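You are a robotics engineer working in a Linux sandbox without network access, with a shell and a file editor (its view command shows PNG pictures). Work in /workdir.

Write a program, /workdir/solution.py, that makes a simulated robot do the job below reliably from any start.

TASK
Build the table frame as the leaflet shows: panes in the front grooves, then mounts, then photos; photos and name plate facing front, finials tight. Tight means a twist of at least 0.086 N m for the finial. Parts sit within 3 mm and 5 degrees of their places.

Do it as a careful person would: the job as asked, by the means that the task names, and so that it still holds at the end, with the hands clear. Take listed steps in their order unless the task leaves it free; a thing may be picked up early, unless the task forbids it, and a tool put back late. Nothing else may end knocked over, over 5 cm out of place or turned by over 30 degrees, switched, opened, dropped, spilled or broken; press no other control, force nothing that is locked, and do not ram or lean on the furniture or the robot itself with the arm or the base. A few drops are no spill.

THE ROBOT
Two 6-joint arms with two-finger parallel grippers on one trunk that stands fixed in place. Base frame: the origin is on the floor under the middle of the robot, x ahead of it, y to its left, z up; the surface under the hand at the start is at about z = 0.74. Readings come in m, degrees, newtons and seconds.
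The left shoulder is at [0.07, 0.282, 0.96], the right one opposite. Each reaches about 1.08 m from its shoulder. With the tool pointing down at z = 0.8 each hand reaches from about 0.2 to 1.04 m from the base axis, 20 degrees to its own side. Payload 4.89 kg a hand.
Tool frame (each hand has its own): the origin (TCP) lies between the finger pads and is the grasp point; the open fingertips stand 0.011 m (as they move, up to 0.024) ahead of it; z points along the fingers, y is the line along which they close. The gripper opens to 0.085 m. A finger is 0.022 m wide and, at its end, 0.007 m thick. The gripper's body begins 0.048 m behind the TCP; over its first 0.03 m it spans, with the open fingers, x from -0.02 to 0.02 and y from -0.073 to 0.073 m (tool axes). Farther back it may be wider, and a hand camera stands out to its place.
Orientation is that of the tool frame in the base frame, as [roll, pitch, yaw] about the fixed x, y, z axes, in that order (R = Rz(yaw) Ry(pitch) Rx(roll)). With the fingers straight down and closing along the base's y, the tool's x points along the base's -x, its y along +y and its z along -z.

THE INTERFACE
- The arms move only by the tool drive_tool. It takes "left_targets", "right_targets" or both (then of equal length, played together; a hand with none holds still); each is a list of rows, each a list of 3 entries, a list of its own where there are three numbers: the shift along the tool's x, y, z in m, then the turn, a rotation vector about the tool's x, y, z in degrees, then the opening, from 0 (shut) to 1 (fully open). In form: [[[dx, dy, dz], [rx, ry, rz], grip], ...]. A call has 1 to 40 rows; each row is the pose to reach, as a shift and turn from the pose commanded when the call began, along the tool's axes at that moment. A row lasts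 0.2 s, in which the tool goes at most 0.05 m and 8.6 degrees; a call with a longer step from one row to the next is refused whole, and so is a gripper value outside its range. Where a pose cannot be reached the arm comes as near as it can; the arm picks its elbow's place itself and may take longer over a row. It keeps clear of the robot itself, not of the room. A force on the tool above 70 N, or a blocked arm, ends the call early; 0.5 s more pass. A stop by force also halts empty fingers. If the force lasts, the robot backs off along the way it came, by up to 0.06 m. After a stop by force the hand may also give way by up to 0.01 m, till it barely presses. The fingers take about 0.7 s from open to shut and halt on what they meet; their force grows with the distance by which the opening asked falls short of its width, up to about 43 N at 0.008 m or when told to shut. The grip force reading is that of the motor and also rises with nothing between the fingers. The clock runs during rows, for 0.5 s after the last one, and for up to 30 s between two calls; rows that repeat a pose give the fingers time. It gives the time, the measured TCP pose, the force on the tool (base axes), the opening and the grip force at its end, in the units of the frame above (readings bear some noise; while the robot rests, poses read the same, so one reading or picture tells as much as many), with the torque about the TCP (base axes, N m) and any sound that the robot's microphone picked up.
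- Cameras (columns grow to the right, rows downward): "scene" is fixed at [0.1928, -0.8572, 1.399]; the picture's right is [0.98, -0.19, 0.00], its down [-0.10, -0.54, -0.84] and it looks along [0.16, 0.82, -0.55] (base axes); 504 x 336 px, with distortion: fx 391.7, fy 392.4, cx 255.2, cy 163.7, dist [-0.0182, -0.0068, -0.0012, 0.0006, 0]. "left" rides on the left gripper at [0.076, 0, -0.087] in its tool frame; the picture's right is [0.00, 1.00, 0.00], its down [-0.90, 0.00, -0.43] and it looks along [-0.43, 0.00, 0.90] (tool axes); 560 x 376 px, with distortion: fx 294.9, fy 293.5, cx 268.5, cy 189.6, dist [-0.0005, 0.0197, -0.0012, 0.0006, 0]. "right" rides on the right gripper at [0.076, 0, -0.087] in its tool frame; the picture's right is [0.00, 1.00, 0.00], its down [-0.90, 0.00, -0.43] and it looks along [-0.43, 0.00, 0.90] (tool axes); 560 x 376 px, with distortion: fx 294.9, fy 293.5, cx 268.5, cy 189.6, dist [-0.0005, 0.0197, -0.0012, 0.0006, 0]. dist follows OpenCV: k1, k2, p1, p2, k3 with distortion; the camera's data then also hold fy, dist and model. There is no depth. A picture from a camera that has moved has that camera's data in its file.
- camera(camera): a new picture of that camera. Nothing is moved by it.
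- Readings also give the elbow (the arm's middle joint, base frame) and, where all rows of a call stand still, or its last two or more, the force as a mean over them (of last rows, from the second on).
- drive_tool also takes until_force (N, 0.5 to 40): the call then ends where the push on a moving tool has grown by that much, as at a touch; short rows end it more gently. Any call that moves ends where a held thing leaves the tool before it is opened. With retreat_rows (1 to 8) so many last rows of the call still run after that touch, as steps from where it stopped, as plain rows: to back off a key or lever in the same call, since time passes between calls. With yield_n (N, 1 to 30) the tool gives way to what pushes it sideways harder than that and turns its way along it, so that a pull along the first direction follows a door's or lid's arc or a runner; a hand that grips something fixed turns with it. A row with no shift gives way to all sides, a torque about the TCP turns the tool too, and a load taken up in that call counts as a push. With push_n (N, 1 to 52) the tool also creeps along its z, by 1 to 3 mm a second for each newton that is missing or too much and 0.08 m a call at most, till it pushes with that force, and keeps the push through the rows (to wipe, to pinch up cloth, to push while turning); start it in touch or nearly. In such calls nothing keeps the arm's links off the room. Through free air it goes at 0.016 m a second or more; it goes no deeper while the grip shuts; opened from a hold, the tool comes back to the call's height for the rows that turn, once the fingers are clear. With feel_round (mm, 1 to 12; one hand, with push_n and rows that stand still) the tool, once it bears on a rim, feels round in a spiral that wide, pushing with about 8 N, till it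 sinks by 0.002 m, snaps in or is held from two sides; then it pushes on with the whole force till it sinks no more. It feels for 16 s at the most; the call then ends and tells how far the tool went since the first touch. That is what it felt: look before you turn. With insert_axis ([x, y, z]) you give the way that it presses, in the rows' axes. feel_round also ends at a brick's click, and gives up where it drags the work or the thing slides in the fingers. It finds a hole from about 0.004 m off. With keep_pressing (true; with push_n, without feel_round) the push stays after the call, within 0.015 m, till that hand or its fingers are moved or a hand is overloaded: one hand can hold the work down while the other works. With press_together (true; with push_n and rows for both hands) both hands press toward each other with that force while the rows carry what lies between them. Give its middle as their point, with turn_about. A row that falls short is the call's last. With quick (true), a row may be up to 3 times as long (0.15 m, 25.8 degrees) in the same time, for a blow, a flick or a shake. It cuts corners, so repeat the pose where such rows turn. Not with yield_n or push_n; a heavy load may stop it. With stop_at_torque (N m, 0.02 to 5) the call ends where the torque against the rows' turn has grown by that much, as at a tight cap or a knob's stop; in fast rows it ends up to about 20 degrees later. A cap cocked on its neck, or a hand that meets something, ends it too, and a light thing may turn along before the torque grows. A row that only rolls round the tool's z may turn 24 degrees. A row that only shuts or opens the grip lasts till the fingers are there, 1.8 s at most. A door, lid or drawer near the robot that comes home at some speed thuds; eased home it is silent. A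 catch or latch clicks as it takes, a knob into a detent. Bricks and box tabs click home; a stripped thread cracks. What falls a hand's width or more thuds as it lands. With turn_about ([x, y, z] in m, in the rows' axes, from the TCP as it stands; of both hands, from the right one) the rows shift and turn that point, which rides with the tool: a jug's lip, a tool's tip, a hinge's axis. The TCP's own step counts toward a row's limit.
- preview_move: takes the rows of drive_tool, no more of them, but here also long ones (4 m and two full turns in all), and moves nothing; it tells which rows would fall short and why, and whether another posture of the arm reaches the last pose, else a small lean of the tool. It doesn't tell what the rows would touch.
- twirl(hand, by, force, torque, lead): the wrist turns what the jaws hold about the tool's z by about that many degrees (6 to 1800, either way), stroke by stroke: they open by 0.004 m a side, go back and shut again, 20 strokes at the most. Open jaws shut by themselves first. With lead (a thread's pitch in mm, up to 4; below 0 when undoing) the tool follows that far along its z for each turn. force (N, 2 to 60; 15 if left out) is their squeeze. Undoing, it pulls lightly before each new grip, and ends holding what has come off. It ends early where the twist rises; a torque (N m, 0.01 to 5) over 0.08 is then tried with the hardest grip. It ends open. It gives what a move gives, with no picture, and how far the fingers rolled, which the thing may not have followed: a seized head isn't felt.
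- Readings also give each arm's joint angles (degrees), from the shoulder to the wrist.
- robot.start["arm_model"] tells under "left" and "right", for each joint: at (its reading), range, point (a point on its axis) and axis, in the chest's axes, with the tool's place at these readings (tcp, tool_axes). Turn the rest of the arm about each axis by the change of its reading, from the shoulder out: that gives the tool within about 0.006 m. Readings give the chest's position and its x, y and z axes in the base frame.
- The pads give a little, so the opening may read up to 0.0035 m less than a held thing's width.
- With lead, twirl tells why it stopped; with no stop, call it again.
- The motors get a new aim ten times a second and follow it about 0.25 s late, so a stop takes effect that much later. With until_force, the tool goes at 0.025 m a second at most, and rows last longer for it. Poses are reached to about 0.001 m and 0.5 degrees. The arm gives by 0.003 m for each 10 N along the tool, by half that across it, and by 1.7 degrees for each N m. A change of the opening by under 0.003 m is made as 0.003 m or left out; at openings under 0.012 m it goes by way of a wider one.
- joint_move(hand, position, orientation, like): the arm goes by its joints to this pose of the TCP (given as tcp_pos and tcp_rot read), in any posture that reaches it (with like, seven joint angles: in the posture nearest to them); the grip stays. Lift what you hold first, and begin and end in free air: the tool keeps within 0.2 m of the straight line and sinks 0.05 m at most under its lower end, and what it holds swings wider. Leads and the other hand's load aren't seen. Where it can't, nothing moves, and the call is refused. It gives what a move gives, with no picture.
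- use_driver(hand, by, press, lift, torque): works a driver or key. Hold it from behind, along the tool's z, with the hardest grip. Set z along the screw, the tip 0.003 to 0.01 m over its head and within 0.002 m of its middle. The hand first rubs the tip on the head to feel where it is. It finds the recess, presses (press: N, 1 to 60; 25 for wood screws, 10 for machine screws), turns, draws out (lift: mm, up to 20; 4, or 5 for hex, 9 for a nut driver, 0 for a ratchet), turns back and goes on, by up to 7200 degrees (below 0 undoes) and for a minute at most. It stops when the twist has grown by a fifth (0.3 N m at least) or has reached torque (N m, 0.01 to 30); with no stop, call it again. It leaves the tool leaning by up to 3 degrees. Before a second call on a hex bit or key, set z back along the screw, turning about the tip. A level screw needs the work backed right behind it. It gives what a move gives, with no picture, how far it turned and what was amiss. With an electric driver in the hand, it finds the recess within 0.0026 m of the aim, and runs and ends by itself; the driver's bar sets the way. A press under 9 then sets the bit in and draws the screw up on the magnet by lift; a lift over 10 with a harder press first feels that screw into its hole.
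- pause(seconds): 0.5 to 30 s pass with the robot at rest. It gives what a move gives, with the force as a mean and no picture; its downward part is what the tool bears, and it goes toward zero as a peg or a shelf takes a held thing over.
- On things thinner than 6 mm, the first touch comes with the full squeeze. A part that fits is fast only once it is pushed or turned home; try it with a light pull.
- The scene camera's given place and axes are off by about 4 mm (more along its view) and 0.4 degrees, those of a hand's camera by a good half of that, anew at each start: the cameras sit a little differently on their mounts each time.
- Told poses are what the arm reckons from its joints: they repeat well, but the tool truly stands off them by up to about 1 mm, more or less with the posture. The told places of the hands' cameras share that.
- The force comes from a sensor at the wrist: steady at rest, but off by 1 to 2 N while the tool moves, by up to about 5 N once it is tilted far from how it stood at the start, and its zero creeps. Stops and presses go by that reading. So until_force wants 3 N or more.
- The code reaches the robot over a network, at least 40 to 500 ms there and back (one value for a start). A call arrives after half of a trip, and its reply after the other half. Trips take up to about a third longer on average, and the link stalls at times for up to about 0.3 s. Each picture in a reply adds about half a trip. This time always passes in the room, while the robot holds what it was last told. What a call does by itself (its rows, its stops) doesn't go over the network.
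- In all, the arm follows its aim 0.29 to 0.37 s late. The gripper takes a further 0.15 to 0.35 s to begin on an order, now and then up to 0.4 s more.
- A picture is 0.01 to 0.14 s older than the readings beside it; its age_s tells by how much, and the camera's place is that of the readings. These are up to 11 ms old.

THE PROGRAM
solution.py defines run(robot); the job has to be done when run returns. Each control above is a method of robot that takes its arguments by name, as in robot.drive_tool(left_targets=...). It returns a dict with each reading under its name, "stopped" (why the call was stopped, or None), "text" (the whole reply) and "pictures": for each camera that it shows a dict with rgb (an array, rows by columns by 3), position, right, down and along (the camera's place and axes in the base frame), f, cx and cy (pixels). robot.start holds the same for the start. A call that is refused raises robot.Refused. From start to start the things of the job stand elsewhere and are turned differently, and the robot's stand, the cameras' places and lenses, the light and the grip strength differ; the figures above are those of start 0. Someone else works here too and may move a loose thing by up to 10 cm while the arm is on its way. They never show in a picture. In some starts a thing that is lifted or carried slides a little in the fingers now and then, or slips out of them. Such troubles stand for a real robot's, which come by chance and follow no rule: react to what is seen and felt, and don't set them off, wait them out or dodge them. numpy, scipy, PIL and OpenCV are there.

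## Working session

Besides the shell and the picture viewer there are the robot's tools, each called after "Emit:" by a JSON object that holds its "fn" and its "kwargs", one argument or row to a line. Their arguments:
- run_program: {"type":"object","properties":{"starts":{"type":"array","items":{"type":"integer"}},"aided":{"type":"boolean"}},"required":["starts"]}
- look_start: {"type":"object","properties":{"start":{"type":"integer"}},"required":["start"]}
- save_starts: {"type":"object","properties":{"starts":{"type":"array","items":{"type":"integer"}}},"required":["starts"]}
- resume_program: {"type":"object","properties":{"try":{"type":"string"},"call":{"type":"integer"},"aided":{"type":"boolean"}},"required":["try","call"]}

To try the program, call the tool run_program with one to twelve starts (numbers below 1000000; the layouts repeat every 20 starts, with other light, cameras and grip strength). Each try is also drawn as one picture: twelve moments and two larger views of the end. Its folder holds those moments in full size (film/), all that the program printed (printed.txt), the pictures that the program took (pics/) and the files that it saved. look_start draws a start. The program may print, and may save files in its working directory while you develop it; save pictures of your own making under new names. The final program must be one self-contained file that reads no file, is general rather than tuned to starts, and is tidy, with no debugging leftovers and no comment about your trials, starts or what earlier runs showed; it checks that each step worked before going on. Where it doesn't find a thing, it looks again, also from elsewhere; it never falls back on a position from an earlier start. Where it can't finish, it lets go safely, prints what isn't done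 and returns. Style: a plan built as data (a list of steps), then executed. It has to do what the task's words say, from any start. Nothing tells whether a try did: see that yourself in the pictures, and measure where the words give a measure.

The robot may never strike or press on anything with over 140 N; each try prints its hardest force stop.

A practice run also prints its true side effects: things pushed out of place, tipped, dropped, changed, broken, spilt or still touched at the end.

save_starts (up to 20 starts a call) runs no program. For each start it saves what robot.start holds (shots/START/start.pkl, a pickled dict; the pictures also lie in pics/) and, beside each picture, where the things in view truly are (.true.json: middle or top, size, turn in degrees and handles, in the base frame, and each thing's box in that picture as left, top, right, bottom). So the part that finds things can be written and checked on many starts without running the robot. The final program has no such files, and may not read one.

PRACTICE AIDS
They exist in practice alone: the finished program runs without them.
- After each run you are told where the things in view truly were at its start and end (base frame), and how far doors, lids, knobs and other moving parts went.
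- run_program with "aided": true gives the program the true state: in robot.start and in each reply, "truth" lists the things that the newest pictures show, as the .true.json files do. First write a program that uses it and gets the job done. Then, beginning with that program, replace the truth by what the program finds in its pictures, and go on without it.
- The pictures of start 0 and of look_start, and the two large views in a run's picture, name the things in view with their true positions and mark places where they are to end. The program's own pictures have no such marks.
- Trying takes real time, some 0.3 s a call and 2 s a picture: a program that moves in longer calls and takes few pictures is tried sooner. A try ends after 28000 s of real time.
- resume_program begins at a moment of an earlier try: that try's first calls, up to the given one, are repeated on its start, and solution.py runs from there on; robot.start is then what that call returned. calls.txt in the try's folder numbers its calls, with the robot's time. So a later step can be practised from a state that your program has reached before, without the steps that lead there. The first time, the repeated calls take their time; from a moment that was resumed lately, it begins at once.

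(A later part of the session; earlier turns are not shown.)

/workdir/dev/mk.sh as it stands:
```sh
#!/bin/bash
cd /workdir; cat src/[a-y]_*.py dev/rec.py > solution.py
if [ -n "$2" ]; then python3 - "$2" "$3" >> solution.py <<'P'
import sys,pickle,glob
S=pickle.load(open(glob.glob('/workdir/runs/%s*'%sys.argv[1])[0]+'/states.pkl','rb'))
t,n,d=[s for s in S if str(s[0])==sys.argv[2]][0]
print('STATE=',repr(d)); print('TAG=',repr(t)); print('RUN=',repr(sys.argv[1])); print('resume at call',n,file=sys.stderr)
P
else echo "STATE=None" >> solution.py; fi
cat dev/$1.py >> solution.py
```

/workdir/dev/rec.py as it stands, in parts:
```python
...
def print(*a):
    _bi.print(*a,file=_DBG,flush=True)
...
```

Emit:
{"fn": "run_program", "kwargs": {
  "starts": [240,241,242,243,244,245,246,247,248,249,250,251]
}}

```text
start 240: the program ran to its end; ended at 2082 s after 651 calls; force stops 0; side effects: none; picture: runs/039_start240/film.png
truly, at the start (base frame, m): end post middle [0.317, 0.2, 0.835], turned -90.0 degrees; double grooved post middle [0.417, 0.2, 0.835], turned -90.0 degrees; double grooved post middle [0.417, -0.3, 0.835], turned -90.0 degrees; end post middle [0.317, -0.3, 0.835], turned -90.0 degrees; small pane middle [0.302, 0.315, 0.815], turned -90.0 degrees; small window mount middle [0.562, 0.315, 0.815], turned -90.0 degrees; hill photo middle [0.417, -0.422, 0.815], turned -90.0 degrees; small pane middle [0.387, 0.315, 0.815], turned -90.0 degrees; small window mount middle [0.562, 0.195, 0.815], turned -90.0 degrees; boat photo middle [0.532, -0.408, 0.815], turned -90.0 degrees; small pane middle [0.472, 0.315, 0.815], turned -90.0 degrees; small window mount middle [0.562, -0.29, 0.815], turned -90.0 degrees; sunset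 photo middle [0.302, -0.408, 0.815], turned -90.0 degrees; top rail middle [0.359, -0.05, 0.758], turned -90.0 degrees; name plate middle [0.299, -0.05, 0.767], turned -90.0 degrees; finial middle [0.299, 0.09, 0.765], turned -90.0 degrees
truly, at the end (base frame, m): end post middle [0.463, 0.102, 0.845], turned -93.0 degrees; double grooved post middle [0.462, 0.001, 0.845], turned -92.0 degrees; double grooved post middle [0.462, -0.1, 0.845], turned -93.0 degrees; end post middle [0.462, -0.202, 0.845], turned 87.0 degrees; small pane middle [0.456, -0.152, 0.845], turned -89.0 degrees; small window mount middle [0.462, -0.151, 0.845], turned -89.0 degrees; hill photo middle [0.469, 0.052, 0.845], turned -90.0 degrees; small pane middle [0.456, -0.05, 0.845], turned -89.0 degrees; small window mount middle [0.462, 0.052, 0.845], turned -90.0 degrees; boat photo middle [0.469, -0.051, 0.845], turned -90.0 degrees; small pane middle [0.456, 0.052, 0.845], turned -90.0 degrees; small window mount middle [0.462, -0.05, 0.845], turned -89.0 degrees; sunset photo middle [0.469, -0.152, 0.845], turned -89.0 degrees; top rail middle [0.463, -0.05, 0.916], turned -90.0 degrees; name plate middle [0.434, -0.05, 0.788], turned -90.0 degrees; finial middle [0.463, 0.102, 0.935], turned -60.0 degrees
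mount 2: the mount slipped out of the fingers
The frame is built.

start 241: the program ran to its end; ended at 1842 s after 610 calls; force stops 0; side effects: none; picture: runs/039_start241/film.png
truly, at the start (base frame, m): end post middle [0.317, 0.2, 0.835], turned -90.0 degrees; double grooved post middle [0.417, 0.2, 0.835], turned -90.0 degrees; double grooved post middle [0.417, -0.3, 0.835], turned -90.0 degrees; end post middle [0.317, -0.3, 0.835], turned -90.0 degrees; small pane middle [0.302, 0.315, 0.815], turned -90.0 degrees; small window mount middle [0.562, 0.315, 0.815], turned -90.0 degrees; hill photo middle [0.417, -0.422, 0.815], turned -90.0 degrees; small pane middle [0.387, 0.315, 0.815], turned -90.0 degrees; small window mount middle [0.562, 0.195, 0.815], turned -90.0 degrees; boat photo middle [0.532, -0.408, 0.815], turned -90.0 degrees; small pane middle [0.472, 0.315, 0.815], turned -90.0 degrees; small window mount middle [0.562, -0.29, 0.815], turned -90.0 degrees; sunset photo middle [0.302, -0.408, 0.815], turned -90.0 degrees; top rail middle [0.359, -0.05, 0.758], turned -90.0 degrees; name plate middle [0.299, -0.05, 0.767], turned -90.0 degrees; finial middle [0.287, 0.128, 0.762], turned 1.0 degrees
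truly, at the end (base frame, m): end post middle [0.462, 0.102, 0.845], turned -92.0 degrees; double grooved post middle [0.462, 0.001, 0.845], turned -92.0 degrees; double grooved post middle [0.462, -0.101, 0.845], turned -91.0 degrees; end post middle [0.462, -0.202, 0.845], turned 90.0 degrees; small pane middle [0.455, -0.152, 0.845], turned -90.0 degrees; small window mount middle [0.462, -0.152, 0.845], turned -90.0 degrees; hill photo middle [0.469, 0.052, 0.845], turned -90.0 degrees; small pane middle [0.455, -0.05, 0.845], turned -90.0 degrees; small window mount middle [0.463, 0.052, 0.845], turned -90.0 degrees; boat photo middle [0.469, -0.049, 0.845], turned -89.0 degrees; small pane middle [0.456, 0.052, 0.845], turned -90.0 degrees; small window mount middle [0.462, -0.05, 0.845], turned -90.0 degrees; sunset photo middle [0.469, -0.152, 0.845], turned -90.0 degrees; top rail middle [0.462, -0.05, 0.916], turned -90.0 degrees; name plate middle [0.434, -0.051, 0.788], turned -90.0 degrees; finial middle [0.462, 0.102, 0.935], turned 125.0 degrees
The frame is built.

start 242: the program ran to its end; ended at 1901 s after 559 calls; force stops 0; side effects: none; picture: runs/039_start242/film.png
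truly, at the start (base frame, m): end post middle [0.317, 0.15, 0.835], turned -90.0 degrees; double grooved post middle [0.417, 0.15, 0.835], turned -90.0 degrees; double grooved post middle [0.417, -0.35, 0.835], turned -90.0 degrees; end post middle [0.317, -0.35, 0.835], turned -90.0 degrees; small pane middle [0.302, 0.265, 0.815], turned -90.0 degrees; small window mount middle [0.562, 0.265, 0.815], turned -90.0 degrees; hill photo middle [0.417, -0.472, 0.815], turned -90.0 degrees; small pane middle [0.387, 0.265, 0.815], turned -90.0 degrees; small window mount middle [0.562, 0.145, 0.815], turned -90.0 degrees; boat photo middle [0.532, -0.458, 0.815], turned -90.0 degrees; small pane middle [0.472, 0.265, 0.815], turned -90.0 degrees; small window mount middle [0.562, -0.34, 0.815], turned -90.0 degrees; sunset photo middle [0.302, -0.458, 0.815], turned -90.0 degrees; top rail middle [0.359, -0.1, 0.758], turned -90.0 degrees; name plate middle [0.299, -0.1, 0.767], turned -90.0 degrees; finial middle [0.299, 0.04, 0.765], turned -90.0 degrees
truly, at the end (base frame, m): end post middle [0.463, 0.052, 0.845], turned -92.0 degrees; double grooved post middle [0.462, -0.049, 0.845], turned -92.0 degrees; double grooved post middle [0.462, -0.151, 0.845], turned -92.0 degrees; end post middle [0.462, -0.252, 0.845], turned 88.0 degrees; small pane middle [0.456, -0.201, 0.845], turned -90.0 degrees; small window mount middle [0.462, -0.201, 0.845], turned -90.0 degrees; hill photo middle [0.469, 0.002, 0.845], turned -90.0 degrees; small pane middle [0.455, -0.1, 0.845], turned -90.0 degrees; small window mount middle [0.462, 0.002, 0.845], turned -90.0 degrees; boat photo middle [0.469, -0.101, 0.845], turned -90.0 degrees; small pane middle [0.456,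 0.002, 0.845], turned -90.0 degrees; small window mount middle [0.462, -0.101, 0.845], turned -89.0 degrees; sunset photo middle [0.469, -0.201, 0.845], turned -90.0 degrees; top rail middle [0.462, -0.099, 0.916], turned -90.0 degrees; name plate middle [0.435, -0.1, 0.788], turned -90.0 degrees; finial middle [0.463, 0.052, 0.935], turned -59.0 degrees
The frame is built.

start 243: the program ran to its end; ended at 1908 s after 577 calls; force stops 0; side effects: none; picture: runs/039_start243/film.png
truly, at the start (base frame, m): end post middle [0.317, 0.2, 0.835], turned -90.0 degrees; double grooved post middle [0.417, 0.2, 0.835], turned -90.0 degrees; double grooved post middle [0.417, -0.3, 0.835], turned -90.0 degrees; end post middle [0.317, -0.3, 0.835], turned -90.0 degrees; small pane middle [0.302, 0.315, 0.815], turned -90.0 degrees; small window mount middle [0.562, 0.315, 0.815], turned -90.0 degrees; hill photo middle [0.417, -0.422, 0.815], turned -90.0 degrees; small pane middle [0.387, 0.315, 0.815], turned -90.0 degrees; small window mount middle [0.562, 0.195, 0.815], turned -90.0 degrees; boat photo middle [0.532, -0.408, 0.815], turned -90.0 degrees; small pane middle [0.472, 0.315, 0.815], turned -90.0 degrees; small window mount middle [0.562, -0.29, 0.815], turned -90.0 degrees; sunset photo middle [0.302, -0.408, 0.815], turned -90.0 degrees; top rail middle [0.359, -0.05, 0.758], turned -90.0 degrees; name plate middle [0.299, -0.05, 0.767], turned -90.0 degrees; finial middle [0.299, 0.09, 0.765], turned -90.0 degrees
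truly, at the end (base frame, m): end post middle [0.463, 0.102, 0.845], turned -89.0 degrees; double grooved post middle [0.462, 0.001, 0.845], turned -91.0 degrees; double grooved post middle [0.463, -0.101, 0.845], turned -91.0 degrees; end post middle [0.463, -0.202, 0.845], turned 87.0 degrees; small pane middle [0.456, -0.152, 0.845], turned -90.0 degrees; small window mount middle [0.463, -0.152, 0.845], turned -90.0 degrees; hill photo middle [0.47, 0.052, 0.845], turned -90.0 degrees; small pane middle [0.456, -0.049, 0.845], turned -89.0 degrees; small window mount middle [0.463, 0.052, 0.845], turned -90.0 degrees; boat photo middle [0.469, -0.05, 0.845], turned -89.0 degrees; small pane middle [0.456, 0.051, 0.845], turned -91.0 degrees; small window mount middle [0.463, -0.049, 0.845], turned -89.0 degrees; sunset photo middle [0.469, -0.152, 0.845], turned -90.0 degrees; top rail middle [0.463, -0.05, 0.916], turned -90.0 degrees; name plate middle [0.435, -0.05, 0.788], turned -90.0 degrees; finial middle [0.463, 0.102, 0.935], turned -58.0 degrees
The frame is built.

start 244: the program ran to its end; ended at 1831 s after 588 calls; force stops 0; side effects: none; picture: runs/039_start244/film.png
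truly, at the start (base frame, m): end post middle [0.317, 0.2, 0.835], turned -90.0 degrees; double grooved post middle [0.417, 0.2, 0.835], turned -90.0 degrees; double grooved post middle [0.417, -0.3, 0.835], turned -90.0 degrees; end post middle [0.317, -0.3, 0.835], turned -90.0 degrees; small pane middle [0.302, 0.315, 0.815], turned -90.0 degrees; small window mount middle [0.562, 0.315, 0.815], turned -90.0 degrees; hill photo middle [0.417, -0.422, 0.815], turned -90.0 degrees; small pane middle [0.387, 0.315, 0.815], turned -90.0 degrees; small window mount middle [0.562, 0.195, 0.815], turned -90.0 degrees; boat photo middle [0.532, -0.408, 0.815], turned -90.0 degrees; small pane middle [0.472, 0.315, 0.815], turned -90.0 degrees; small window mount middle [0.562, -0.29, 0.815], turned -90.0 degrees; sunset photo middle [0.302, -0.408, 0.815], turned -90.0 degrees; top rail middle [0.385, -0.013, 0.758], turned 94.0 degrees; name plate middle [0.299, -0.05, 0.767], turned -90.0 degrees; finial middle [0.304, 0.153, 0.762], turned 112.0 degrees
truly, at the end (base frame, m): end post middle [0.462, 0.102, 0.845], turned -92.0 degrees; double grooved post middle [0.462, 0.0, 0.845], turned -92.0 degrees; double grooved post middle [0.462, -0.101, 0.845], turned -92.0 degrees; end post middle [0.462, -0.202, 0.845], turned 88.0 degrees; small pane middle [0.455, -0.151, 0.845], turned -90.0 degrees; small window mount middle [0.461, -0.151, 0.845], turned -90.0 degrees; hill photo middle [0.469, 0.051, 0.845], turned -90.0 degrees; small pane middle [0.455, -0.051, 0.845], turned -89.0 degrees; small window mount middle [0.462, 0.052, 0.845], turned -90.0 degrees; boat photo middle [0.468, -0.051, 0.845], turned -90.0 degrees; small pane middle [0.456, 0.052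, 0.845], turned -90.0 degrees; small window mount middle [0.462, -0.049, 0.845], turned -90.0 degrees; sunset photo middle [0.468, -0.152, 0.845], turned -90.0 degrees; top rail middle [0.462, -0.05, 0.916], turned 90.0 degrees; name plate middle [0.434, -0.05, 0.788], turned -90.0 degrees
The frame is built.

start 245: the program ran to its end; ended at 1741 s after 577 calls; force stops 0; side effects: none; picture: runs/039_start245/film.png
truly, at the start (base frame, m): end post middle [0.317, 0.2, 0.835], turned -90.0 degrees; double grooved post middle [0.417, 0.2, 0.835], turned -90.0 degrees; double grooved post middle [0.417, -0.3, 0.835], turned -90.0 degrees; end post middle [0.317, -0.3, 0.835], turned -90.0 degrees; small pane middle [0.302, 0.315, 0.815], turned -90.0 degrees; small window mount middle [0.562, 0.315, 0.815], turned -90.0 degrees; hill photo middle [0.417, -0.422, 0.815], turned -90.0 degrees; small pane middle [0.387, 0.315, 0.815], turned -90.0 degrees; small window mount middle [0.562, 0.195, 0.815], turned -90.0 degrees; boat photo middle [0.532, -0.408, 0.815], turned -90.0 degrees; small pane middle [0.472, 0.315, 0.815], turned -90.0 degrees; small window mount middle [0.562, -0.29, 0.815], turned -90.0 degrees; sunset photo middle [0.302, -0.408, 0.815], turned -90.0 degrees; top rail middle [0.363, -0.022, 0.758], turned -92.0 degrees; name plate middle [0.299, -0.05, 0.767], turned -90.0 degrees; finial middle [0.314, 0.117, 0.762], turned 114.0 degrees
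truly, at the end (base frame, m): end post middle [0.463, 0.102, 0.845], turned -92.0 degrees; double grooved post middle [0.462, 0.001, 0.845], turned -91.0 degrees; double grooved post middle [0.462, -0.101, 0.845], turned -91.0 degrees; end post middle [0.463, -0.202, 0.845], turned 89.0 degrees; small pane middle [0.456, -0.152, 0.845], turned -90.0 degrees; small window mount middle [0.462, -0.152, 0.845], turned -90.0 degrees; hill photo middle [0.469, 0.052, 0.845], turned -90.0 degrees; small pane middle [0.455, -0.05, 0.845], turned -90.0 degrees; small window mount middle [0.462, 0.052, 0.845], turned -90.0 degrees; boat photo middle [0.469, -0.05, 0.845], turned -90.0 degrees; small pane middle [0.456, 0.052, 0.845], turned -90.0 degrees; small window mount middle [0.462, -0.05, 0.845], turned -90.0 degrees; sunset photo middle [0.469, -0.152, 0.845], turned -90.0 degrees; top rail middle [0.462, -0.05, 0.916], turned -90.0 degrees; name plate middle [0.435, -0.049, 0.788], turned -90.0 degrees; finial middle [0.463, 0.102, 0.935], turned 107.0 degrees
The frame is built.

start 246: the program ran to its end; ended at 1659 s after 569 calls; force stops 0; side effects: none; picture: runs/039_start246/film.png
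truly, at the start (base frame, m): double grooved post middle [0.417, 0.2, 0.835], turned -90.0 degrees; double grooved post middle [0.417, -0.3, 0.835], turned -90.0 degrees; end post middle [0.317, -0.3, 0.835], turned -90.0 degrees; small window mount middle [0.562, 0.315, 0.815], turned -90.0 degrees; hill photo middle [0.417, -0.422, 0.815], turned -90.0 degrees; small window mount middle [0.562, 0.195, 0.815], turned -90.0 degrees; boat photo middle [0.532, -0.408, 0.815], turned -90.0 degrees; small pane middle [0.472, 0.315, 0.815], turned -90.0 degrees; small window mount middle [0.562, -0.29, 0.815], turned -90.0 degrees; sunset photo middle [0.302, -0.408, 0.815], turned -90.0 degrees; top rail middle [0.359, -0.05, 0.758], turned -90.0 degrees; name plate middle [0.299, -0.05, 0.767], turned -90.0 degrees; finial middle [0.299, 0.09, 0.765], turned -90.0 degrees; finial middle [0.299, 0.03, 0.765], turned -90.0 degrees; finial middle [0.299, -0.13, 0.765], turned -90.0 degrees; finial middle [0.299, -0.19, 0.765], turned -90.0 degrees
truly, at the end (base frame, m): end post middle [0.462, 0.102, 0.845], turned -92.0 degrees; double grooved post middle [0.462, 0.001, 0.845], turned -92.0 degrees; double grooved post middle [0.462, -0.101, 0.845], turned -90.0 degrees; end post middle [0.462, -0.202, 0.845], turned 89.0 degrees; small pane middle [0.456, -0.152, 0.846], turned -91.0 degrees; small window mount middle [0.462, -0.152, 0.846], turned -90.0 degrees; hill photo middle [0.469, 0.052, 0.845], turned -90.0 degrees; small pane middle [0.455, -0.049, 0.846], turned -89.0 degrees; small window mount middle [0.462, 0.052, 0.845], turned -90.0 degrees; boat photo middle [0.469, -0.051, 0.846], turned -89.0 degrees; small pane middle [0.456, 0.052, 0.845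], turned -90.0 degrees; small window mount middle [0.462, -0.049, 0.846], turned -89.0 degrees; sunset photo middle [0.469, -0.152, 0.846], turned -90.0 degrees; top rail middle [0.461, -0.051, 0.916], turned -90.0 degrees; name plate middle [0.434, -0.05, 0.788], turned -90.0 degrees; finial middle [0.462, 0.102, 0.935], turned -59.0 degrees
The frame is built.

start 247: the program ran to its end; ended at 2337 s after 828 calls; force stops 0; side effects: none; picture: runs/039_start247/film.png
truly, at the start (base frame, m): end post middle [0.317, 0.2, 0.835], turned -90.0 degrees; double grooved post middle [0.417, 0.2, 0.835], turned -90.0 degrees; double grooved post middle [0.417, -0.3, 0.835], turned -90.0 degrees; end post middle [0.317, -0.3, 0.835], turned -90.0 degrees; small pane middle [0.302, 0.315, 0.815], turned -90.0 degrees; small window mount middle [0.562, 0.315, 0.815], turned -90.0 degrees; hill photo middle [0.417, -0.422, 0.815], turned -90.0 degrees; small pane middle [0.387, 0.315, 0.815], turned -90.0 degrees; small window mount middle [0.562, 0.195, 0.815], turned -90.0 degrees; boat photo middle [0.532, -0.408, 0.815], turned -90.0 degrees; small pane middle [0.472, 0.315, 0.815], turned -90.0 degrees; small window mount middle [0.562, -0.29, 0.815], turned -90.0 degrees; sunset photo middle [0.302, -0.408, 0.815], turned -90.0 degrees; top rail middle [0.367, -0.09, 0.758], turned 93.0 degrees; name plate middle [0.299, -0.05, 0.767], turned -90.0 degrees; finial middle [0.304, 0.139, 0.762], turned -144.0 degrees
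truly, at the end (base frame, m): end post middle [0.462, -0.202, 0.845], turned 88.0 degrees; double grooved post middle [0.462, 0.001, 0.845], turned -91.0 degrees; double grooved post middle [0.462, -0.101, 0.845], turned -90.0 degrees; end post middle [0.463, 0.102, 0.845], turned -92.0 degrees; small pane middle [0.455, -0.151, 0.845], turned -90.0 degrees; small window mount middle [0.462, -0.152, 0.845], turned -91.0 degrees; hill photo middle [0.469, 0.051, 0.845], turned -90.0 degrees; small pane middle [0.455, -0.051, 0.845], turned -90.0 degrees; small window mount middle [0.463, 0.052, 0.845], turned -90.0 degrees; boat photo middle [0.469, -0.051, 0.845], turned -90.0 degrees; small pane middle [0.456, 0.052, 0.845], turned -90.0 degrees; small window mount middle [0.462, -0.05, 0.845], turned -89.0 degrees; sunset photo middle [0.469, -0.152, 0.845], turned -90.0 degrees; top rail middle [0.462, -0.05, 0.916], turned 90.0 degrees; name plate middle [0.434, -0.05, 0.788], turned -90.0 degrees; finial middle [0.463, 0.102, 0.935], turned 127.0 degrees
end post 4: the end post slipped out of the fingers
pane 1: the pane slipped out of the fingers
finial 2: the fingers did not get hold of the finial
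finial 4: the finial is no longer where it was
The frame is built.

start 248: the program ran to its end; ended at 1992 s after 653 calls; force stops 0; side effects: none; picture: runs/039_start248/film.png
truly, at the start (base frame, m): end post middle [0.317, 0.2, 0.835], turned -90.0 degrees; double grooved post middle [0.417, 0.2, 0.835], turned -90.0 degrees; double grooved post middle [0.417, -0.3, 0.835], turned -90.0 degrees; end post middle [0.317, -0.3, 0.835], turned -90.0 degrees; small pane middle [0.302, 0.315, 0.815], turned -90.0 degrees; small window mount middle [0.562, 0.315, 0.815], turned -90.0 degrees; hill photo middle [0.417, -0.422, 0.815], turned -90.0 degrees; small pane middle [0.387, 0.315, 0.815], turned -90.0 degrees; small window mount middle [0.562, 0.195, 0.815], turned -90.0 degrees; boat photo middle [0.532, -0.408, 0.815], turned -90.0 degrees; small pane middle [0.472, 0.315, 0.815], turned -90.0 degrees; small window mount middle [0.562, -0.29, 0.815], turned -90.0 degrees; sunset photo middle [0.302, -0.408, 0.815], turned -90.0 degrees; top rail middle [0.342, 0.001, 0.758], turned -92.0 degrees; name plate middle [0.299, -0.05, 0.767], turned -90.0 degrees; finial middle [0.299, 0.09, 0.765], turned -90.0 degrees
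truly, at the end (base frame, m): end post middle [0.463, 0.102, 0.845], turned -92.0 degrees; double grooved post middle [0.463, 0.001, 0.845], turned -92.0 degrees; double grooved post middle [0.462, -0.1, 0.845], turned -92.0 degrees; end post middle [0.463, -0.202, 0.845], turned 89.0 degrees; small pane middle [0.456, -0.152, 0.845], turned -89.0 degrees; small window mount middle [0.462, -0.152, 0.845], turned -89.0 degrees; hill photo middle [0.469, 0.052, 0.845], turned -90.0 degrees; small pane middle [0.456, -0.05, 0.845], turned -89.0 degrees; small window mount middle [0.463, 0.052, 0.845], turned -90.0 degrees; boat photo middle [0.469, -0.05, 0.845], turned -90.0 degrees; small pane middle [0.456, 0.052, 0.845], turned -90.0 degrees; small window mount middle [0.463, -0.049, 0.845], turned -89.0 degrees; sunset photo middle [0.469, -0.152, 0.845], turned -89.0 degrees; top rail middle [0.463, -0.05, 0.916], turned -90.0 degrees; name plate middle [0.435, -0.05, 0.788], turned -90.0 degrees; finial middle [0.463, 0.102, 0.935], turned -60.0 degrees
finial 3: the finial slipped out of the fingers
The frame is built.

start 249: the program ran to its end; ended at 1959 s after 605 calls; force stops 0; side effects: none; picture: runs/039_start249/film.png
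truly, at the start (base frame, m): end post middle [0.317, 0.2, 0.835], turned -90.0 degrees; double grooved post middle [0.417, 0.2, 0.835], turned -90.0 degrees; double grooved post middle [0.417, -0.3, 0.835], turned -90.0 degrees; end post middle [0.317, -0.3, 0.835], turned -90.0 degrees; small window mount middle [0.562, 0.315, 0.815], turned -90.0 degrees; hill photo middle [0.417, -0.422, 0.815], turned -90.0 degrees; small pane middle [0.387, 0.315, 0.815], turned -90.0 degrees; small window mount middle [0.562, 0.195, 0.815], turned -90.0 degrees; boat photo middle [0.532, -0.408, 0.815], turned -90.0 degrees; small pane middle [0.472, 0.315, 0.815], turned -90.0 degrees; small window mount middle [0.562, -0.29, 0.815], turned -90.0 degrees; sunset photo middle [0.302, -0.408, 0.815], turned -90.0 degrees; top rail middle [0.359, -0.05, 0.758], turned -90.0 degrees; name plate middle [0.299, -0.05, 0.767], turned -90.0 degrees; finial middle [0.286, 0.136, 0.762], turned -13.0 degrees; finial middle [0.299, 0.03, 0.765], turned -90.0 degrees
truly, at the end (base frame, m): end post middle [0.463, 0.102, 0.845], turned -92.0 degrees; double grooved post middle [0.462, 0.001, 0.845], turned -92.0 degrees; double grooved post middle [0.463, -0.101, 0.845], turned -91.0 degrees; end post middle [0.462, -0.202, 0.845], turned 88.0 degrees; small pane middle [0.456, -0.152, 0.845], turned -90.0 degrees; small window mount middle [0.462, -0.152, 0.845], turned -90.0 degrees; hill photo middle [0.469, 0.051, 0.845], turned -90.0 degrees; small pane middle [0.456, -0.051, 0.845], turned -89.0 degrees; small window mount middle [0.463, 0.052, 0.845], turned -90.0 degrees; boat photo middle [0.469, -0.051, 0.845], turned -89.0 degrees; small pane middle [0.456, 0.052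, 0.845], turned -90.0 degrees; small window mount middle [0.462, -0.051, 0.845], turned -89.0 degrees; sunset photo middle [0.469, -0.152, 0.845], turned -90.0 degrees; top rail middle [0.462, -0.05, 0.916], turned -90.0 degrees; name plate middle [0.434, -0.05, 0.788], turned -90.0 degrees; finial middle [0.463, 0.102, 0.935], turned 97.0 degrees
The frame is built.

start 250: the program ran to its end; ended at 1820 s after 593 calls; force stops 0; side effects: none; picture: runs/039_start250/film.png
truly, at the start (base frame, m): end post middle [0.317, 0.2, 0.835], turned -90.0 degrees; double grooved post middle [0.417, 0.2, 0.835], turned -90.0 degrees; double grooved post middle [0.417, -0.3, 0.835], turned -90.0 degrees; end post middle [0.317, -0.3, 0.835], turned -90.0 degrees; small pane middle [0.302, 0.315, 0.815], turned -90.0 degrees; small window mount middle [0.562, 0.315, 0.815], turned -90.0 degrees; hill photo middle [0.417, -0.422, 0.815], turned -90.0 degrees; small pane middle [0.387, 0.315, 0.815], turned -90.0 degrees; small window mount middle [0.562, 0.195, 0.815], turned -90.0 degrees; boat photo middle [0.532, -0.408, 0.815], turned -90.0 degrees; small pane middle [0.472, 0.315, 0.815], turned -90.0 degrees; small window mount middle [0.562, -0.29, 0.815], turned -90.0 degrees; sunset photo middle [0.302, -0.408, 0.815], turned -90.0 degrees; top rail middle [0.359, -0.05, 0.758], turned -90.0 degrees; name plate middle [0.299, -0.05, 0.767], turned -90.0 degrees; finial middle [0.311, 0.14, 0.762], turned 92.0 degrees
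truly, at the end (base frame, m): end post middle [0.462, 0.101, 0.845], turned -92.0 degrees; double grooved post middle [0.462, 0.0, 0.845], turned -92.0 degrees; double grooved post middle [0.462, -0.101, 0.845], turned -92.0 degrees; end post middle [0.462, -0.203, 0.845], turned 88.0 degrees; small pane middle [0.455, -0.151, 0.845], turned -90.0 degrees; small window mount middle [0.462, -0.153, 0.845], turned -90.0 degrees; hill photo middle [0.469, 0.051, 0.845], turned -90.0 degrees; small pane middle [0.456, -0.051, 0.845], turned -89.0 degrees; small window mount middle [0.463, 0.051, 0.845], turned -90.0 degrees; boat photo middle [0.469, -0.051, 0.845], turned -89.0 degrees; small pane middle [0.456, 0.051, 0.845], turned -90.0 degrees; small window mount middle [0.462, -0.051, 0.845], turned -89.0 degrees; sunset photo middle [0.469, -0.153, 0.845], turned -90.0 degrees; top rail middle [0.462, -0.05, 0.916], turned -90.0 degrees; name plate middle [0.435, -0.05, 0.788], turned -90.0 degrees; finial middle [0.462, 0.101, 0.935], turned 127.0 degrees
The frame is built.

start 251: the program ran to its end; ended at 2026 s after 599 calls; force stops 0; side effects: none; picture: runs/039_start251/film.png
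truly, at the start (base frame, m): end post middle [0.317, 0.25, 0.835], turned -90.0 degrees; double grooved post middle [0.417, 0.25, 0.835], turned -90.0 degrees; double grooved post middle [0.417, -0.25, 0.835], turned -90.0 degrees; end post middle [0.317, -0.25, 0.835], turned -90.0 degrees; small pane middle [0.302, 0.365, 0.815], turned -90.0 degrees; small window mount middle [0.562, 0.365, 0.815], turned -90.0 degrees; hill photo middle [0.417, -0.372, 0.815], turned -90.0 degrees; small pane middle [0.387, 0.365, 0.815], turned -90.0 degrees; small window mount middle [0.562, 0.245, 0.815], turned -90.0 degrees; boat photo middle [0.532, -0.358, 0.815], turned -90.0 degrees; small pane middle [0.472, 0.365, 0.815], turned -90.0 degrees; small window mount middle [0.562, -0.24, 0.815], turned -90.0 degrees; sunset photo middle [0.302, -0.358, 0.815], turned -90.0 degrees; top rail middle [0.378, -0.042, 0.758], turned -87.0 degrees; name plate middle [0.299, 0.0, 0.767], turned -90.0 degrees; finial middle [0.288, 0.207, 0.762], turned -151.0 degrees
truly, at the end (base frame, m): end post middle [0.462, 0.152, 0.845], turned -92.0 degrees; double grooved post middle [0.462, 0.051, 0.845], turned -92.0 degrees; double grooved post middle [0.462, -0.05, 0.845], turned -92.0 degrees; end post middle [0.462, -0.152, 0.845], turned 92.0 degrees; small pane middle [0.455, -0.101, 0.845], turned -90.0 degrees; small window mount middle [0.462, -0.101, 0.845], turned -90.0 degrees; hill photo middle [0.469, 0.102, 0.845], turned -89.0 degrees; small pane middle [0.455, 0.0, 0.845], turned -90.0 degrees; small window mount middle [0.462, 0.102, 0.845], turned -89.0 degrees; boat photo middle [0.469, -0.001, 0.845], turned -90.0 degrees; small pane middle [0.456,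 0.102, 0.845], turned -89.0 degrees; small window mount middle [0.462, 0.001, 0.845], turned -90.0 degrees; sunset photo middle [0.468, -0.101, 0.845], turned -90.0 degrees; top rail middle [0.461, 0.101, 0.916], turned -90.0 degrees; name plate middle [0.435, 0.0, 0.788], turned -90.0 degrees; finial middle [0.462, 0.152, 0.935], turned 122.0 degrees
The frame is built.
```

View /workdir/runs/039_start251/film.png

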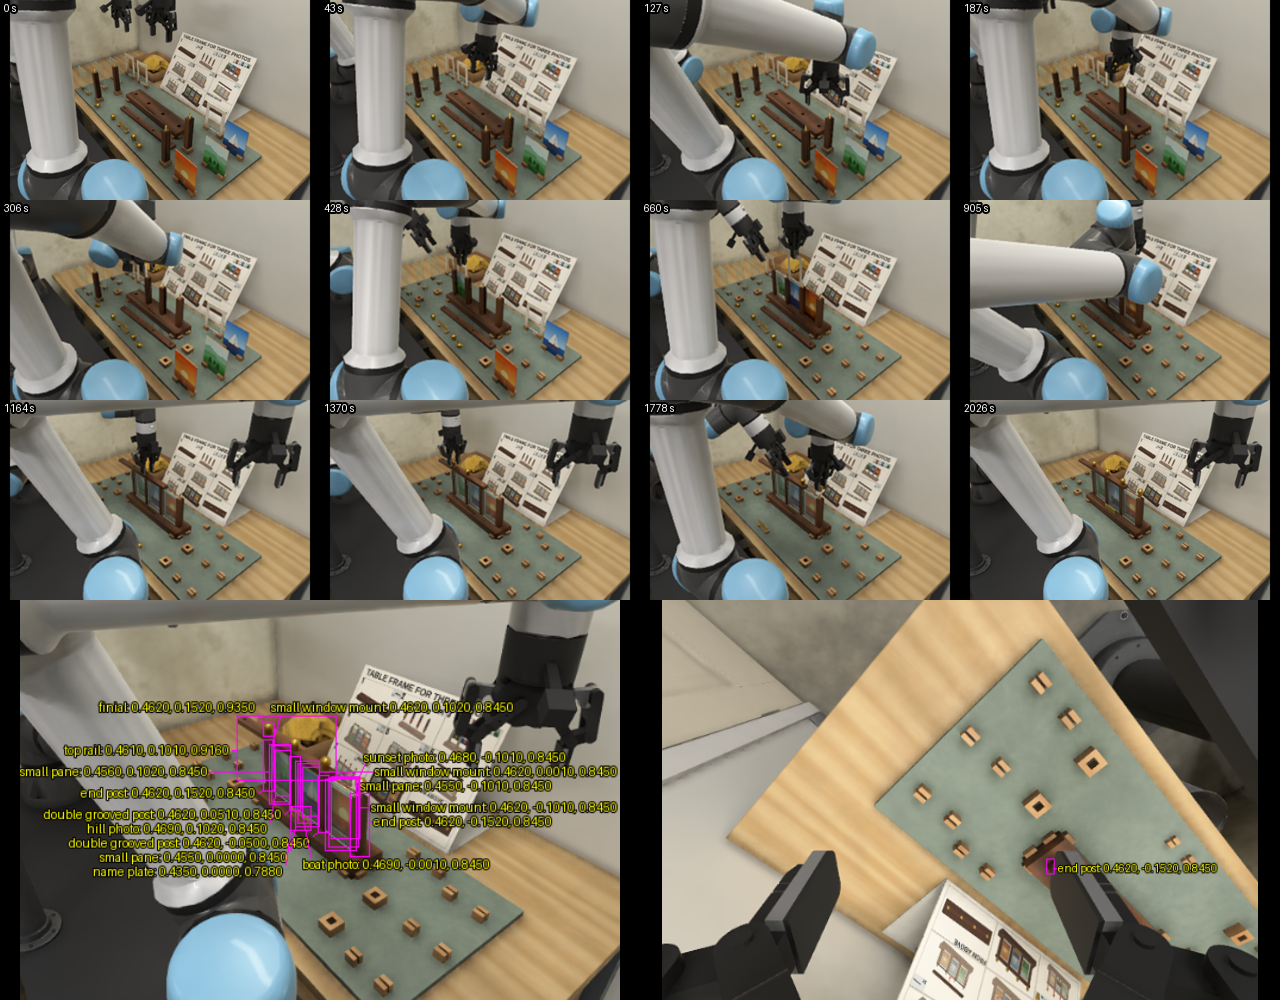

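```bash
cd /workdir; ls runs/039_start251 runs/039_start251/film; cat runs/039_start251/printed.txt; sed -n 385,450p runs/039_start251/calls.txt | cut -c1-150; ls runs/039_start251/pics | wc -l
```

```text
runs/039_start251:
calls.txt
film
film.png
pics
printed.txt
solution.py

runs/039_start251/film:
00_0s.png
01_43s.png
02_127s.png
03_187s.png
04_306s.png
05_428s.png
06_660s.png
07_905s.png
08_1164s.png
09_1370s.png
10_1778s.png
11_2026s.png
The frame is built.
385 910.6 s drive_tool
386 912.5 s drive_tool
387 914.9 s drive_tool
388 917.4 s drive_tool
389 917.8 s camera
390 919.5 s drive_tool
391 920.0 s camera
392 925.6 s drive_tool
393 928.9 s drive_tool
394 929.4 s camera
395 932.1 s drive_tool
396 932.7 s camera
397 934.9 s drive_tool
398 938.2 s drive_tool
399 940.2 s drive_tool
400 942.7 s drive_tool
401 945.7 s drive_tool
402 947.6 s drive_tool
403 948.0 s camera
404 951.8 s drive_tool
405 952.2 s camera
406 954.9 s drive_tool
407 956.8 s drive_tool
408 959.0 s drive_tool
409 961.1 s drive_tool
410 963.3 s drive_tool
411 965.4 s drive_tool
412 967.5 s drive_tool
413 969.6 s drive_tool
414 973.0 s drive_tool
415 974.7 s drive_tool
416 977.4 s drive_tool
417 979.3 s drive_tool
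418 981.7 s drive_tool
419 984.0 s drive_tool
420 984.4 s camera
421 986.1 s drive_tool
422 986.5 s camera
423 991.8 s drive_tool
424 995.2 s drive_tool
425 995.6 s camera
426 998.3 s drive_tool
427 998.8 s camera
428 1001.0 s drive_tool
429 1004.4 s drive_tool
430 1006.5 s drive_tool
431 1008.9 s drive_tool
432 1012.8 s drive_tool
433 1014.3 s drive_tool
434 1016.3 s drive_tool
435 1016.7 s camera
436 1021.0 s drive_tool
437 1021.4 s camera
438 1026.2 s drive_tool
439 1028.2 s drive_tool
440 1030.7 s drive_tool
441 1095.5 s twirl
442 1097.0 s drive_tool
443 1163.8 s twirl
444 1165.4 s drive_tool
445 1203.8 s twirl
446 1206.0 s drive_tool
447 1208.2 s drive_tool
448 1208.7 s camera
449 1213.0 s drive_tool
450 1213.4 s camera
288
```

```bash
cd /workdir && python3 - <<'E'
import glob,os,re,cv2,numpy as np
f='runs/039_start251'
calls=[int(l.split()[0]) for l in open(f+'/calls.txt') if l.split()[-1]=='camera']
files=[x for x in sorted(glob.glob(f+'/pics/*.png'),key=lambda x:int(os.path.basename(x).split('_')[0])) if not os.path.basename(x).startswith('000')]
print(len(calls),len(files))
m=dict(zip(calls,files[len(files)-len(calls):]))
ims=[]
for c in (394,396,403,405,420,422):
    print(c,m[c]); im=cv2.imread(m[c]); cv2.putText(im,str(c),(5,20),0,0.7,(0,0,255),2); ims.append(im)
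cv2.imwrite('/tmp/v.png',np.vstack([np.hstack(ims[i:i+2]) for i in (0,2,4)]))
E
```

```text
141 141
394 runs/039_start251/pics/442_right.png
396 runs/039_start251/pics/444_right.png
403 runs/039_start251/pics/451_right.png
405 runs/039_start251/pics/453_left.png
420 runs/039_start251/pics/469_right.png
422 runs/039_start251/pics/471_left.png
```

View /tmp/v.png

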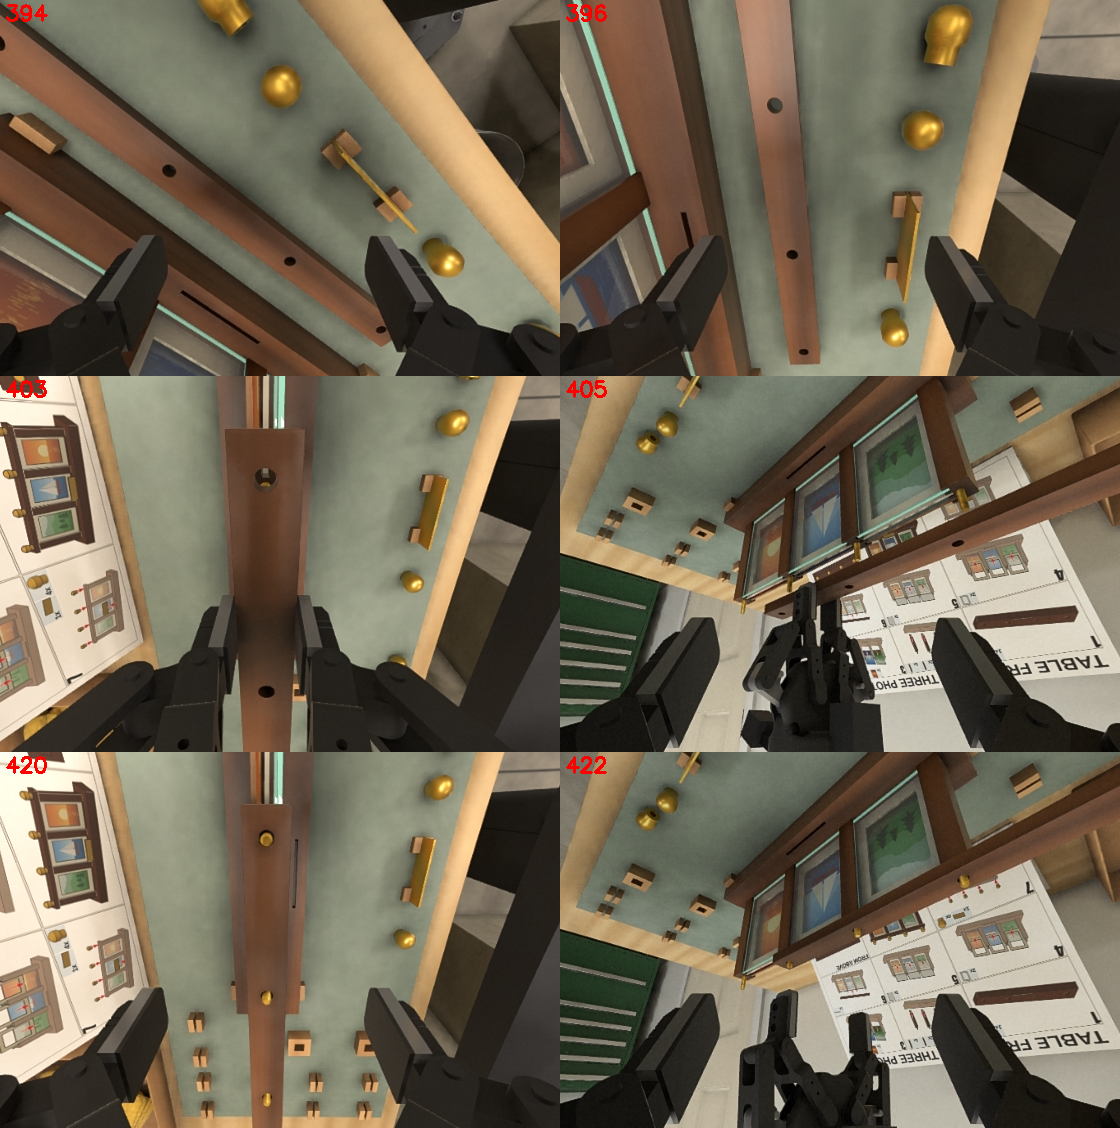

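```bash
cd /workdir && cat > solution.py <<'E'
def run(robot):
    for cam in ("right","scene"):
        r=robot.camera(camera=cam)
        print(cam,[t for t in r.get("truth",[]) if "rail" in str(t)])
    print(robot.start["right_tcp_pos"],robot.start["right_gripper_width"])
E
```

```text
(no output)
```

Emit:
{"fn": "resume_program", "kwargs": {
  "try": "039_start251",
  "call": 398,
  "aided": true
}}

```text
start 251: the program ran to its end; ended at 940 s after 2 calls; force stops 0; side effects: none; picture: runs/040_start251/film.png
truly, at the start (base frame, m): end post middle [0.317, 0.25, 0.835], turned -90.0 degrees; double grooved post middle [0.417, 0.25, 0.835], turned -90.0 degrees; double grooved post middle [0.417, -0.25, 0.835], turned -90.0 degrees; end post middle [0.317, -0.25, 0.835], turned -90.0 degrees; small pane middle [0.302, 0.365, 0.815], turned -90.0 degrees; small window mount middle [0.562, 0.365, 0.815], turned -90.0 degrees; hill photo middle [0.417, -0.372, 0.815], turned -90.0 degrees; small pane middle [0.387, 0.365, 0.815], turned -90.0 degrees; small window mount middle [0.562, 0.245, 0.815], turned -90.0 degrees; boat photo middle [0.532, -0.358, 0.815], turned -90.0 degrees; small pane middle [0.472, 0.365, 0.815], turned -90.0 degrees; small window mount middle [0.562, -0.24, 0.815], turned -90.0 degrees; sunset photo middle [0.302, -0.358, 0.815], turned -90.0 degrees; top rail middle [0.378, -0.042, 0.758], turned -87.0 degrees; name plate middle [0.299, 0.0, 0.767], turned -90.0 degrees; finial middle [0.288, 0.207, 0.762], turned -151.0 degrees
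truly, at the end (base frame, m): double grooved post middle [0.462, 0.051, 0.845], turned -90.0 degrees; double grooved post middle [0.462, -0.051, 0.845], turned -90.0 degrees; end post middle [0.462, -0.152, 0.845], turned 90.0 degrees; small pane middle [0.455, -0.101, 0.845], turned -90.0 degrees; small window mount middle [0.462, -0.102, 0.845], turned -90.0 degrees; small pane middle [0.455, -0.001, 0.845], turned -90.0 degrees; small window mount middle [0.462, 0.102, 0.845], turned -90.0 degrees; boat photo middle [0.469, 0.0, 0.845], turned -90.0 degrees; small pane middle [0.456, 0.102, 0.845], turned -90.0 degrees; small window mount middle [0.463, 0.0, 0.845], turned -90.0 degrees; sunset photo middle [0.469, -0.101, 0.845], turned -90.0 degrees; top rail middle [0.375, 0.048, 0.758], turned -88.0 degrees; name plate middle [0.299, 0.0, 0.767], turned -90.0 degrees; finial middle [0.288, 0.207, 0.762], turned -151.0 degrees; finial middle [0.299, 0.08, 0.765], turned -90.0 degrees; finial middle [0.299, -0.08, 0.765], turned -90.0 degrees
right [{'name': 'top rail', 'centre': [0.375, 0.048, 0.758], 'size': [0.336, 0.026, 0.012], 'yaw': -88.0, 'tilt': 0, 'foot_top_z': [0.752, 0.764]}]
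scene [{'name': 'top rail', 'centre': [0.375, 0.048, 0.758], 'size': [0.336, 0.026, 0.012], 'yaw': -88.0, 'tilt': 0, 'foot_top_z': [0.752, 0.764]}]
[0.3793, -0.0424, 0.7776] 0.0364
```

```bash
cd /workdir && bash dev/mk.sh e10 && python3 -m py_compile solution.py && cat dev/rec.py && ls -d runs/*/log.pkl | wc -l
```

```text
import pickle as _pk, time as _tm, base64 as _b64
class Rec:
    def __init__(s, r):
        global REC
        REC=s; s.r=r; s.start=r.start; s.Refused=r.Refused; s.log=[('start',{},s.strip(r.start))]; s.t0=_tm.time(); s.n=0; s.fits=[]; s.states=[]
    def strip(s,o):
        o=dict(o); o['pictures']={c:{k:v for k,v in p.items() if k!='rgb'} for c,p in o.get('pictures',{}).items()}; return o
    def __getattr__(s,name):
        f=getattr(s.r,name)
        def g(**kw):
            o=f(**kw); s.n+=1
            s.log.append((name,kw,s.strip(o)))
            if name not in('camera','preview_move') and (VERBOSE or (o.get('stopped') and 'as much as was asked' not in o['text']) or 'sound' in o['text'] or 'heard' in o['text']):
                h=kw.get('hand') or ('left' if 'left_targets' in kw else 'right')
                extra=[l for l in o['text'].split('\n') if not l.startswith(('left','right','chest','clock','truth','done'))]
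                print('     #%d %s %s t=%.0f'%(s.n,name[:5],h[0],o['clock']),np.round(np.array(o[h+'_tcp_pos'])*1000,1),o[h+'_tcp_rot'],'F',o[h+'_ft_force'],'w',o[h+'_gripper_width'],' | '.join(l for l in extra if not l.startswith(('hardest press','stops so far','strokes'))).replace('; the commanded pose is now the measured one','')[:300])
            return o
        return g
    def save(s):
        _pk.dump(s.log,open('log.pkl','wb')); _pk.dump(s.fits,open('fits.pkl','wb')); _pk.dump(s.states,open('states.pkl','wb'))
VERBOSE=False
import builtins as _bi
_DBG=open('dbg.txt','w')
def print(*a):
    _bi.print(*a,file=_DBG,flush=True)
np.set_printoptions(precision=2, suppress=True, linewidth=200)
np.set_printoptions(legacy='1.25') if np.__version__[0]=='2' else 0
def st(s): return np.concatenate([s[:3]*1000,s[3:]/DEG])
def pp(P): return np.concatenate([P.p*1000,rotvec(P.R)/DEG])
_look=Arm.look
def _look2(self):
    p=_look(self); p.call=REC.n; return p
Arm.look=_look2
_fit=fit
def fit(pictures,bodies,free,*a,**k):
    r=_fit(pictures,bodies,free,*a,**k)
    REC.fits.append((REC.n,[(p.call,p.pose.p,p.pose.R) for p in pictures if p.told.p[2]<5],[(b.name,b.pose.p,b.pose.R,r[b]) for b in bodies if b.name!='pads']))
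    return r
def _P(P): return (P.p.tolist(),P.R.tolist())
def _B(b): return (b.name,_P(b.pose),_P(b.home),b.astray)
def _U(t):
    b=Part(t[0],Pose(*t[1])); b.home=Pose(*t[2]); b.astray=t[3]; return b
def snapshot(cell,tag):
    REC.states.append((tag,REC.n,dict(base=_P(cell.base.pose),loose=[_B(b) for b in cell.loose],fallen=[_B(b) for b in cell.fallen],built={tuple(k):_B(b) for k,b in cell.built.items()},
        fixtures=[(b.shape.blocks.tolist(),_P(b.pose)) for b in cell.fixtures],
        arms={s:(_P(a.mount.pose),_P(a.aim),a.opening,a.load and (_B(a.load),_P(a.held),a.least_width)) for s,a in cell.arms.items()})))
    REC.save()
def old_first(cell,run):
    import glob,os
    f='/workdir/runs/'+run; log=_pk.load(open(f+'/log.pkl','rb')); n=_pk.load(open(f+'/states.pkl','rb'))[0][1]
    files=[x for x in sorted(glob.glob(f+'/pics/*.png'),key=lambda x:int(os.path.basename(x).split('_')[0])) if not os.path.basename(x).startswith('000')]
    out=[]
    for i,x in zip([i for i,l in enumerate(log) if l[0]=='camera'],files):
        if i>n: break
        h=log[i][1]['camera']; data=dict(log[i][2]['pictures'][h]); data['rgb']=cv2.imread(x)[:,:,::-1]
        keep=cell.readings,cell.robot; cell.readings=log[i-1][2]
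        class R: camera=staticmethod(lambda camera:{'pictures':{h:data}})
        cell.robot=R; out.append(cell.arms[1 if h=='left' else -1].look()); cell.readings,cell.robot=keep
    return out[1:]
def restore(cell,d):
    cell.base=Body('base',base_shape(),Pose(*d['base'])); cell.loose=[_U(t) for t in d['loose']]; cell.fallen=[_U(t) for t in d['fallen']]; cell.built={k:_U(t) for k,t in d['built'].items()}
    cell.fixtures=[]
    for blocks,P in d['fixtures']:
        sh=Shape(); sh.blocks=np.array(blocks); cell.fixtures.append(Body('fixture',sh,Pose(*P)))
    for s,(m,aim,o,load) in d['arms'].items():
        a=cell.arms[s]; a.mount.pose=Pose(*m); a.aim=Pose(*aim); a.opening=o
        if load: a.load=_U(load[0]); a.held=Pose(*load[1]); a.least_width=load[2]
    if cell.fixtures: cell.fixtures[0].shape=jig_shape()
    if globals().get('RUN'): cell.first_pictures=old_first(cell,RUN)
_seek=Cell.seek
def _seek2(self,part,seat=None):
    snapshot(self,'seek%d'%REC.n); return _seek(self,part,seat)
Cell.seek=_seek2
97
```

Emit:
{"fn": "run_program", "kwargs": {
  "starts": [251]
}}

```text
start 251: the program ran to its end; ended at 2141 s after 637 calls; force stops 0; side effects: none; picture: runs/041_start251/film.png
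truly, at the start (base frame, m): end post middle [0.317, 0.25, 0.835], turned -90.0 degrees; double grooved post middle [0.417, 0.25, 0.835], turned -90.0 degrees; double grooved post middle [0.417, -0.25, 0.835], turned -90.0 degrees; end post middle [0.317, -0.25, 0.835], turned -90.0 degrees; small pane middle [0.302, 0.365, 0.815], turned -90.0 degrees; small window mount middle [0.562, 0.365, 0.815], turned -90.0 degrees; hill photo middle [0.417, -0.372, 0.815], turned -90.0 degrees; small pane middle [0.387, 0.365, 0.815], turned -90.0 degrees; small window mount middle [0.562, 0.245, 0.815], turned -90.0 degrees; boat photo middle [0.532, -0.358, 0.815], turned -90.0 degrees; small pane middle [0.472, 0.365, 0.815], turned -90.0 degrees; small window mount middle [0.562, -0.24, 0.815], turned -90.0 degrees; sunset photo middle [0.302, -0.358, 0.815], turned -90.0 degrees; top rail middle [0.378, -0.042, 0.758], turned -87.0 degrees; name plate middle [0.299, 0.0, 0.767], turned -90.0 degrees; finial middle [0.288, 0.207, 0.762], turned -151.0 degrees
truly, at the end (base frame, m): end post middle [0.462, 0.152, 0.845], turned -92.0 degrees; double grooved post middle [0.462, 0.051, 0.845], turned -92.0 degrees; double grooved post middle [0.462, -0.051, 0.845], turned -92.0 degrees; end post middle [0.462, -0.152, 0.845], turned 87.0 degrees; small pane middle [0.456, -0.101, 0.845], turned -89.0 degrees; small window mount middle [0.463, -0.102, 0.845], turned -90.0 degrees; hill photo middle [0.469, 0.102, 0.845], turned -90.0 degrees; small pane middle [0.456, 0.001, 0.845], turned -89.0 degrees; small window mount middle [0.462, 0.102, 0.845], turned -90.0 degrees; boat photo middle [0.469, 0.0, 0.845], turned -89.0 degrees; small pane middle [0.456,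 0.102, 0.845], turned -90.0 degrees; small window mount middle [0.462, 0.001, 0.845], turned -89.0 degrees; sunset photo middle [0.469, -0.102, 0.845], turned -90.0 degrees; top rail middle [0.463, -0.001, 0.916], turned -90.0 degrees; name plate middle [0.434, 0.0, 0.788], turned -90.0 degrees; finial middle [0.462, 0.152, 0.935], turned 125.0 degrees
```

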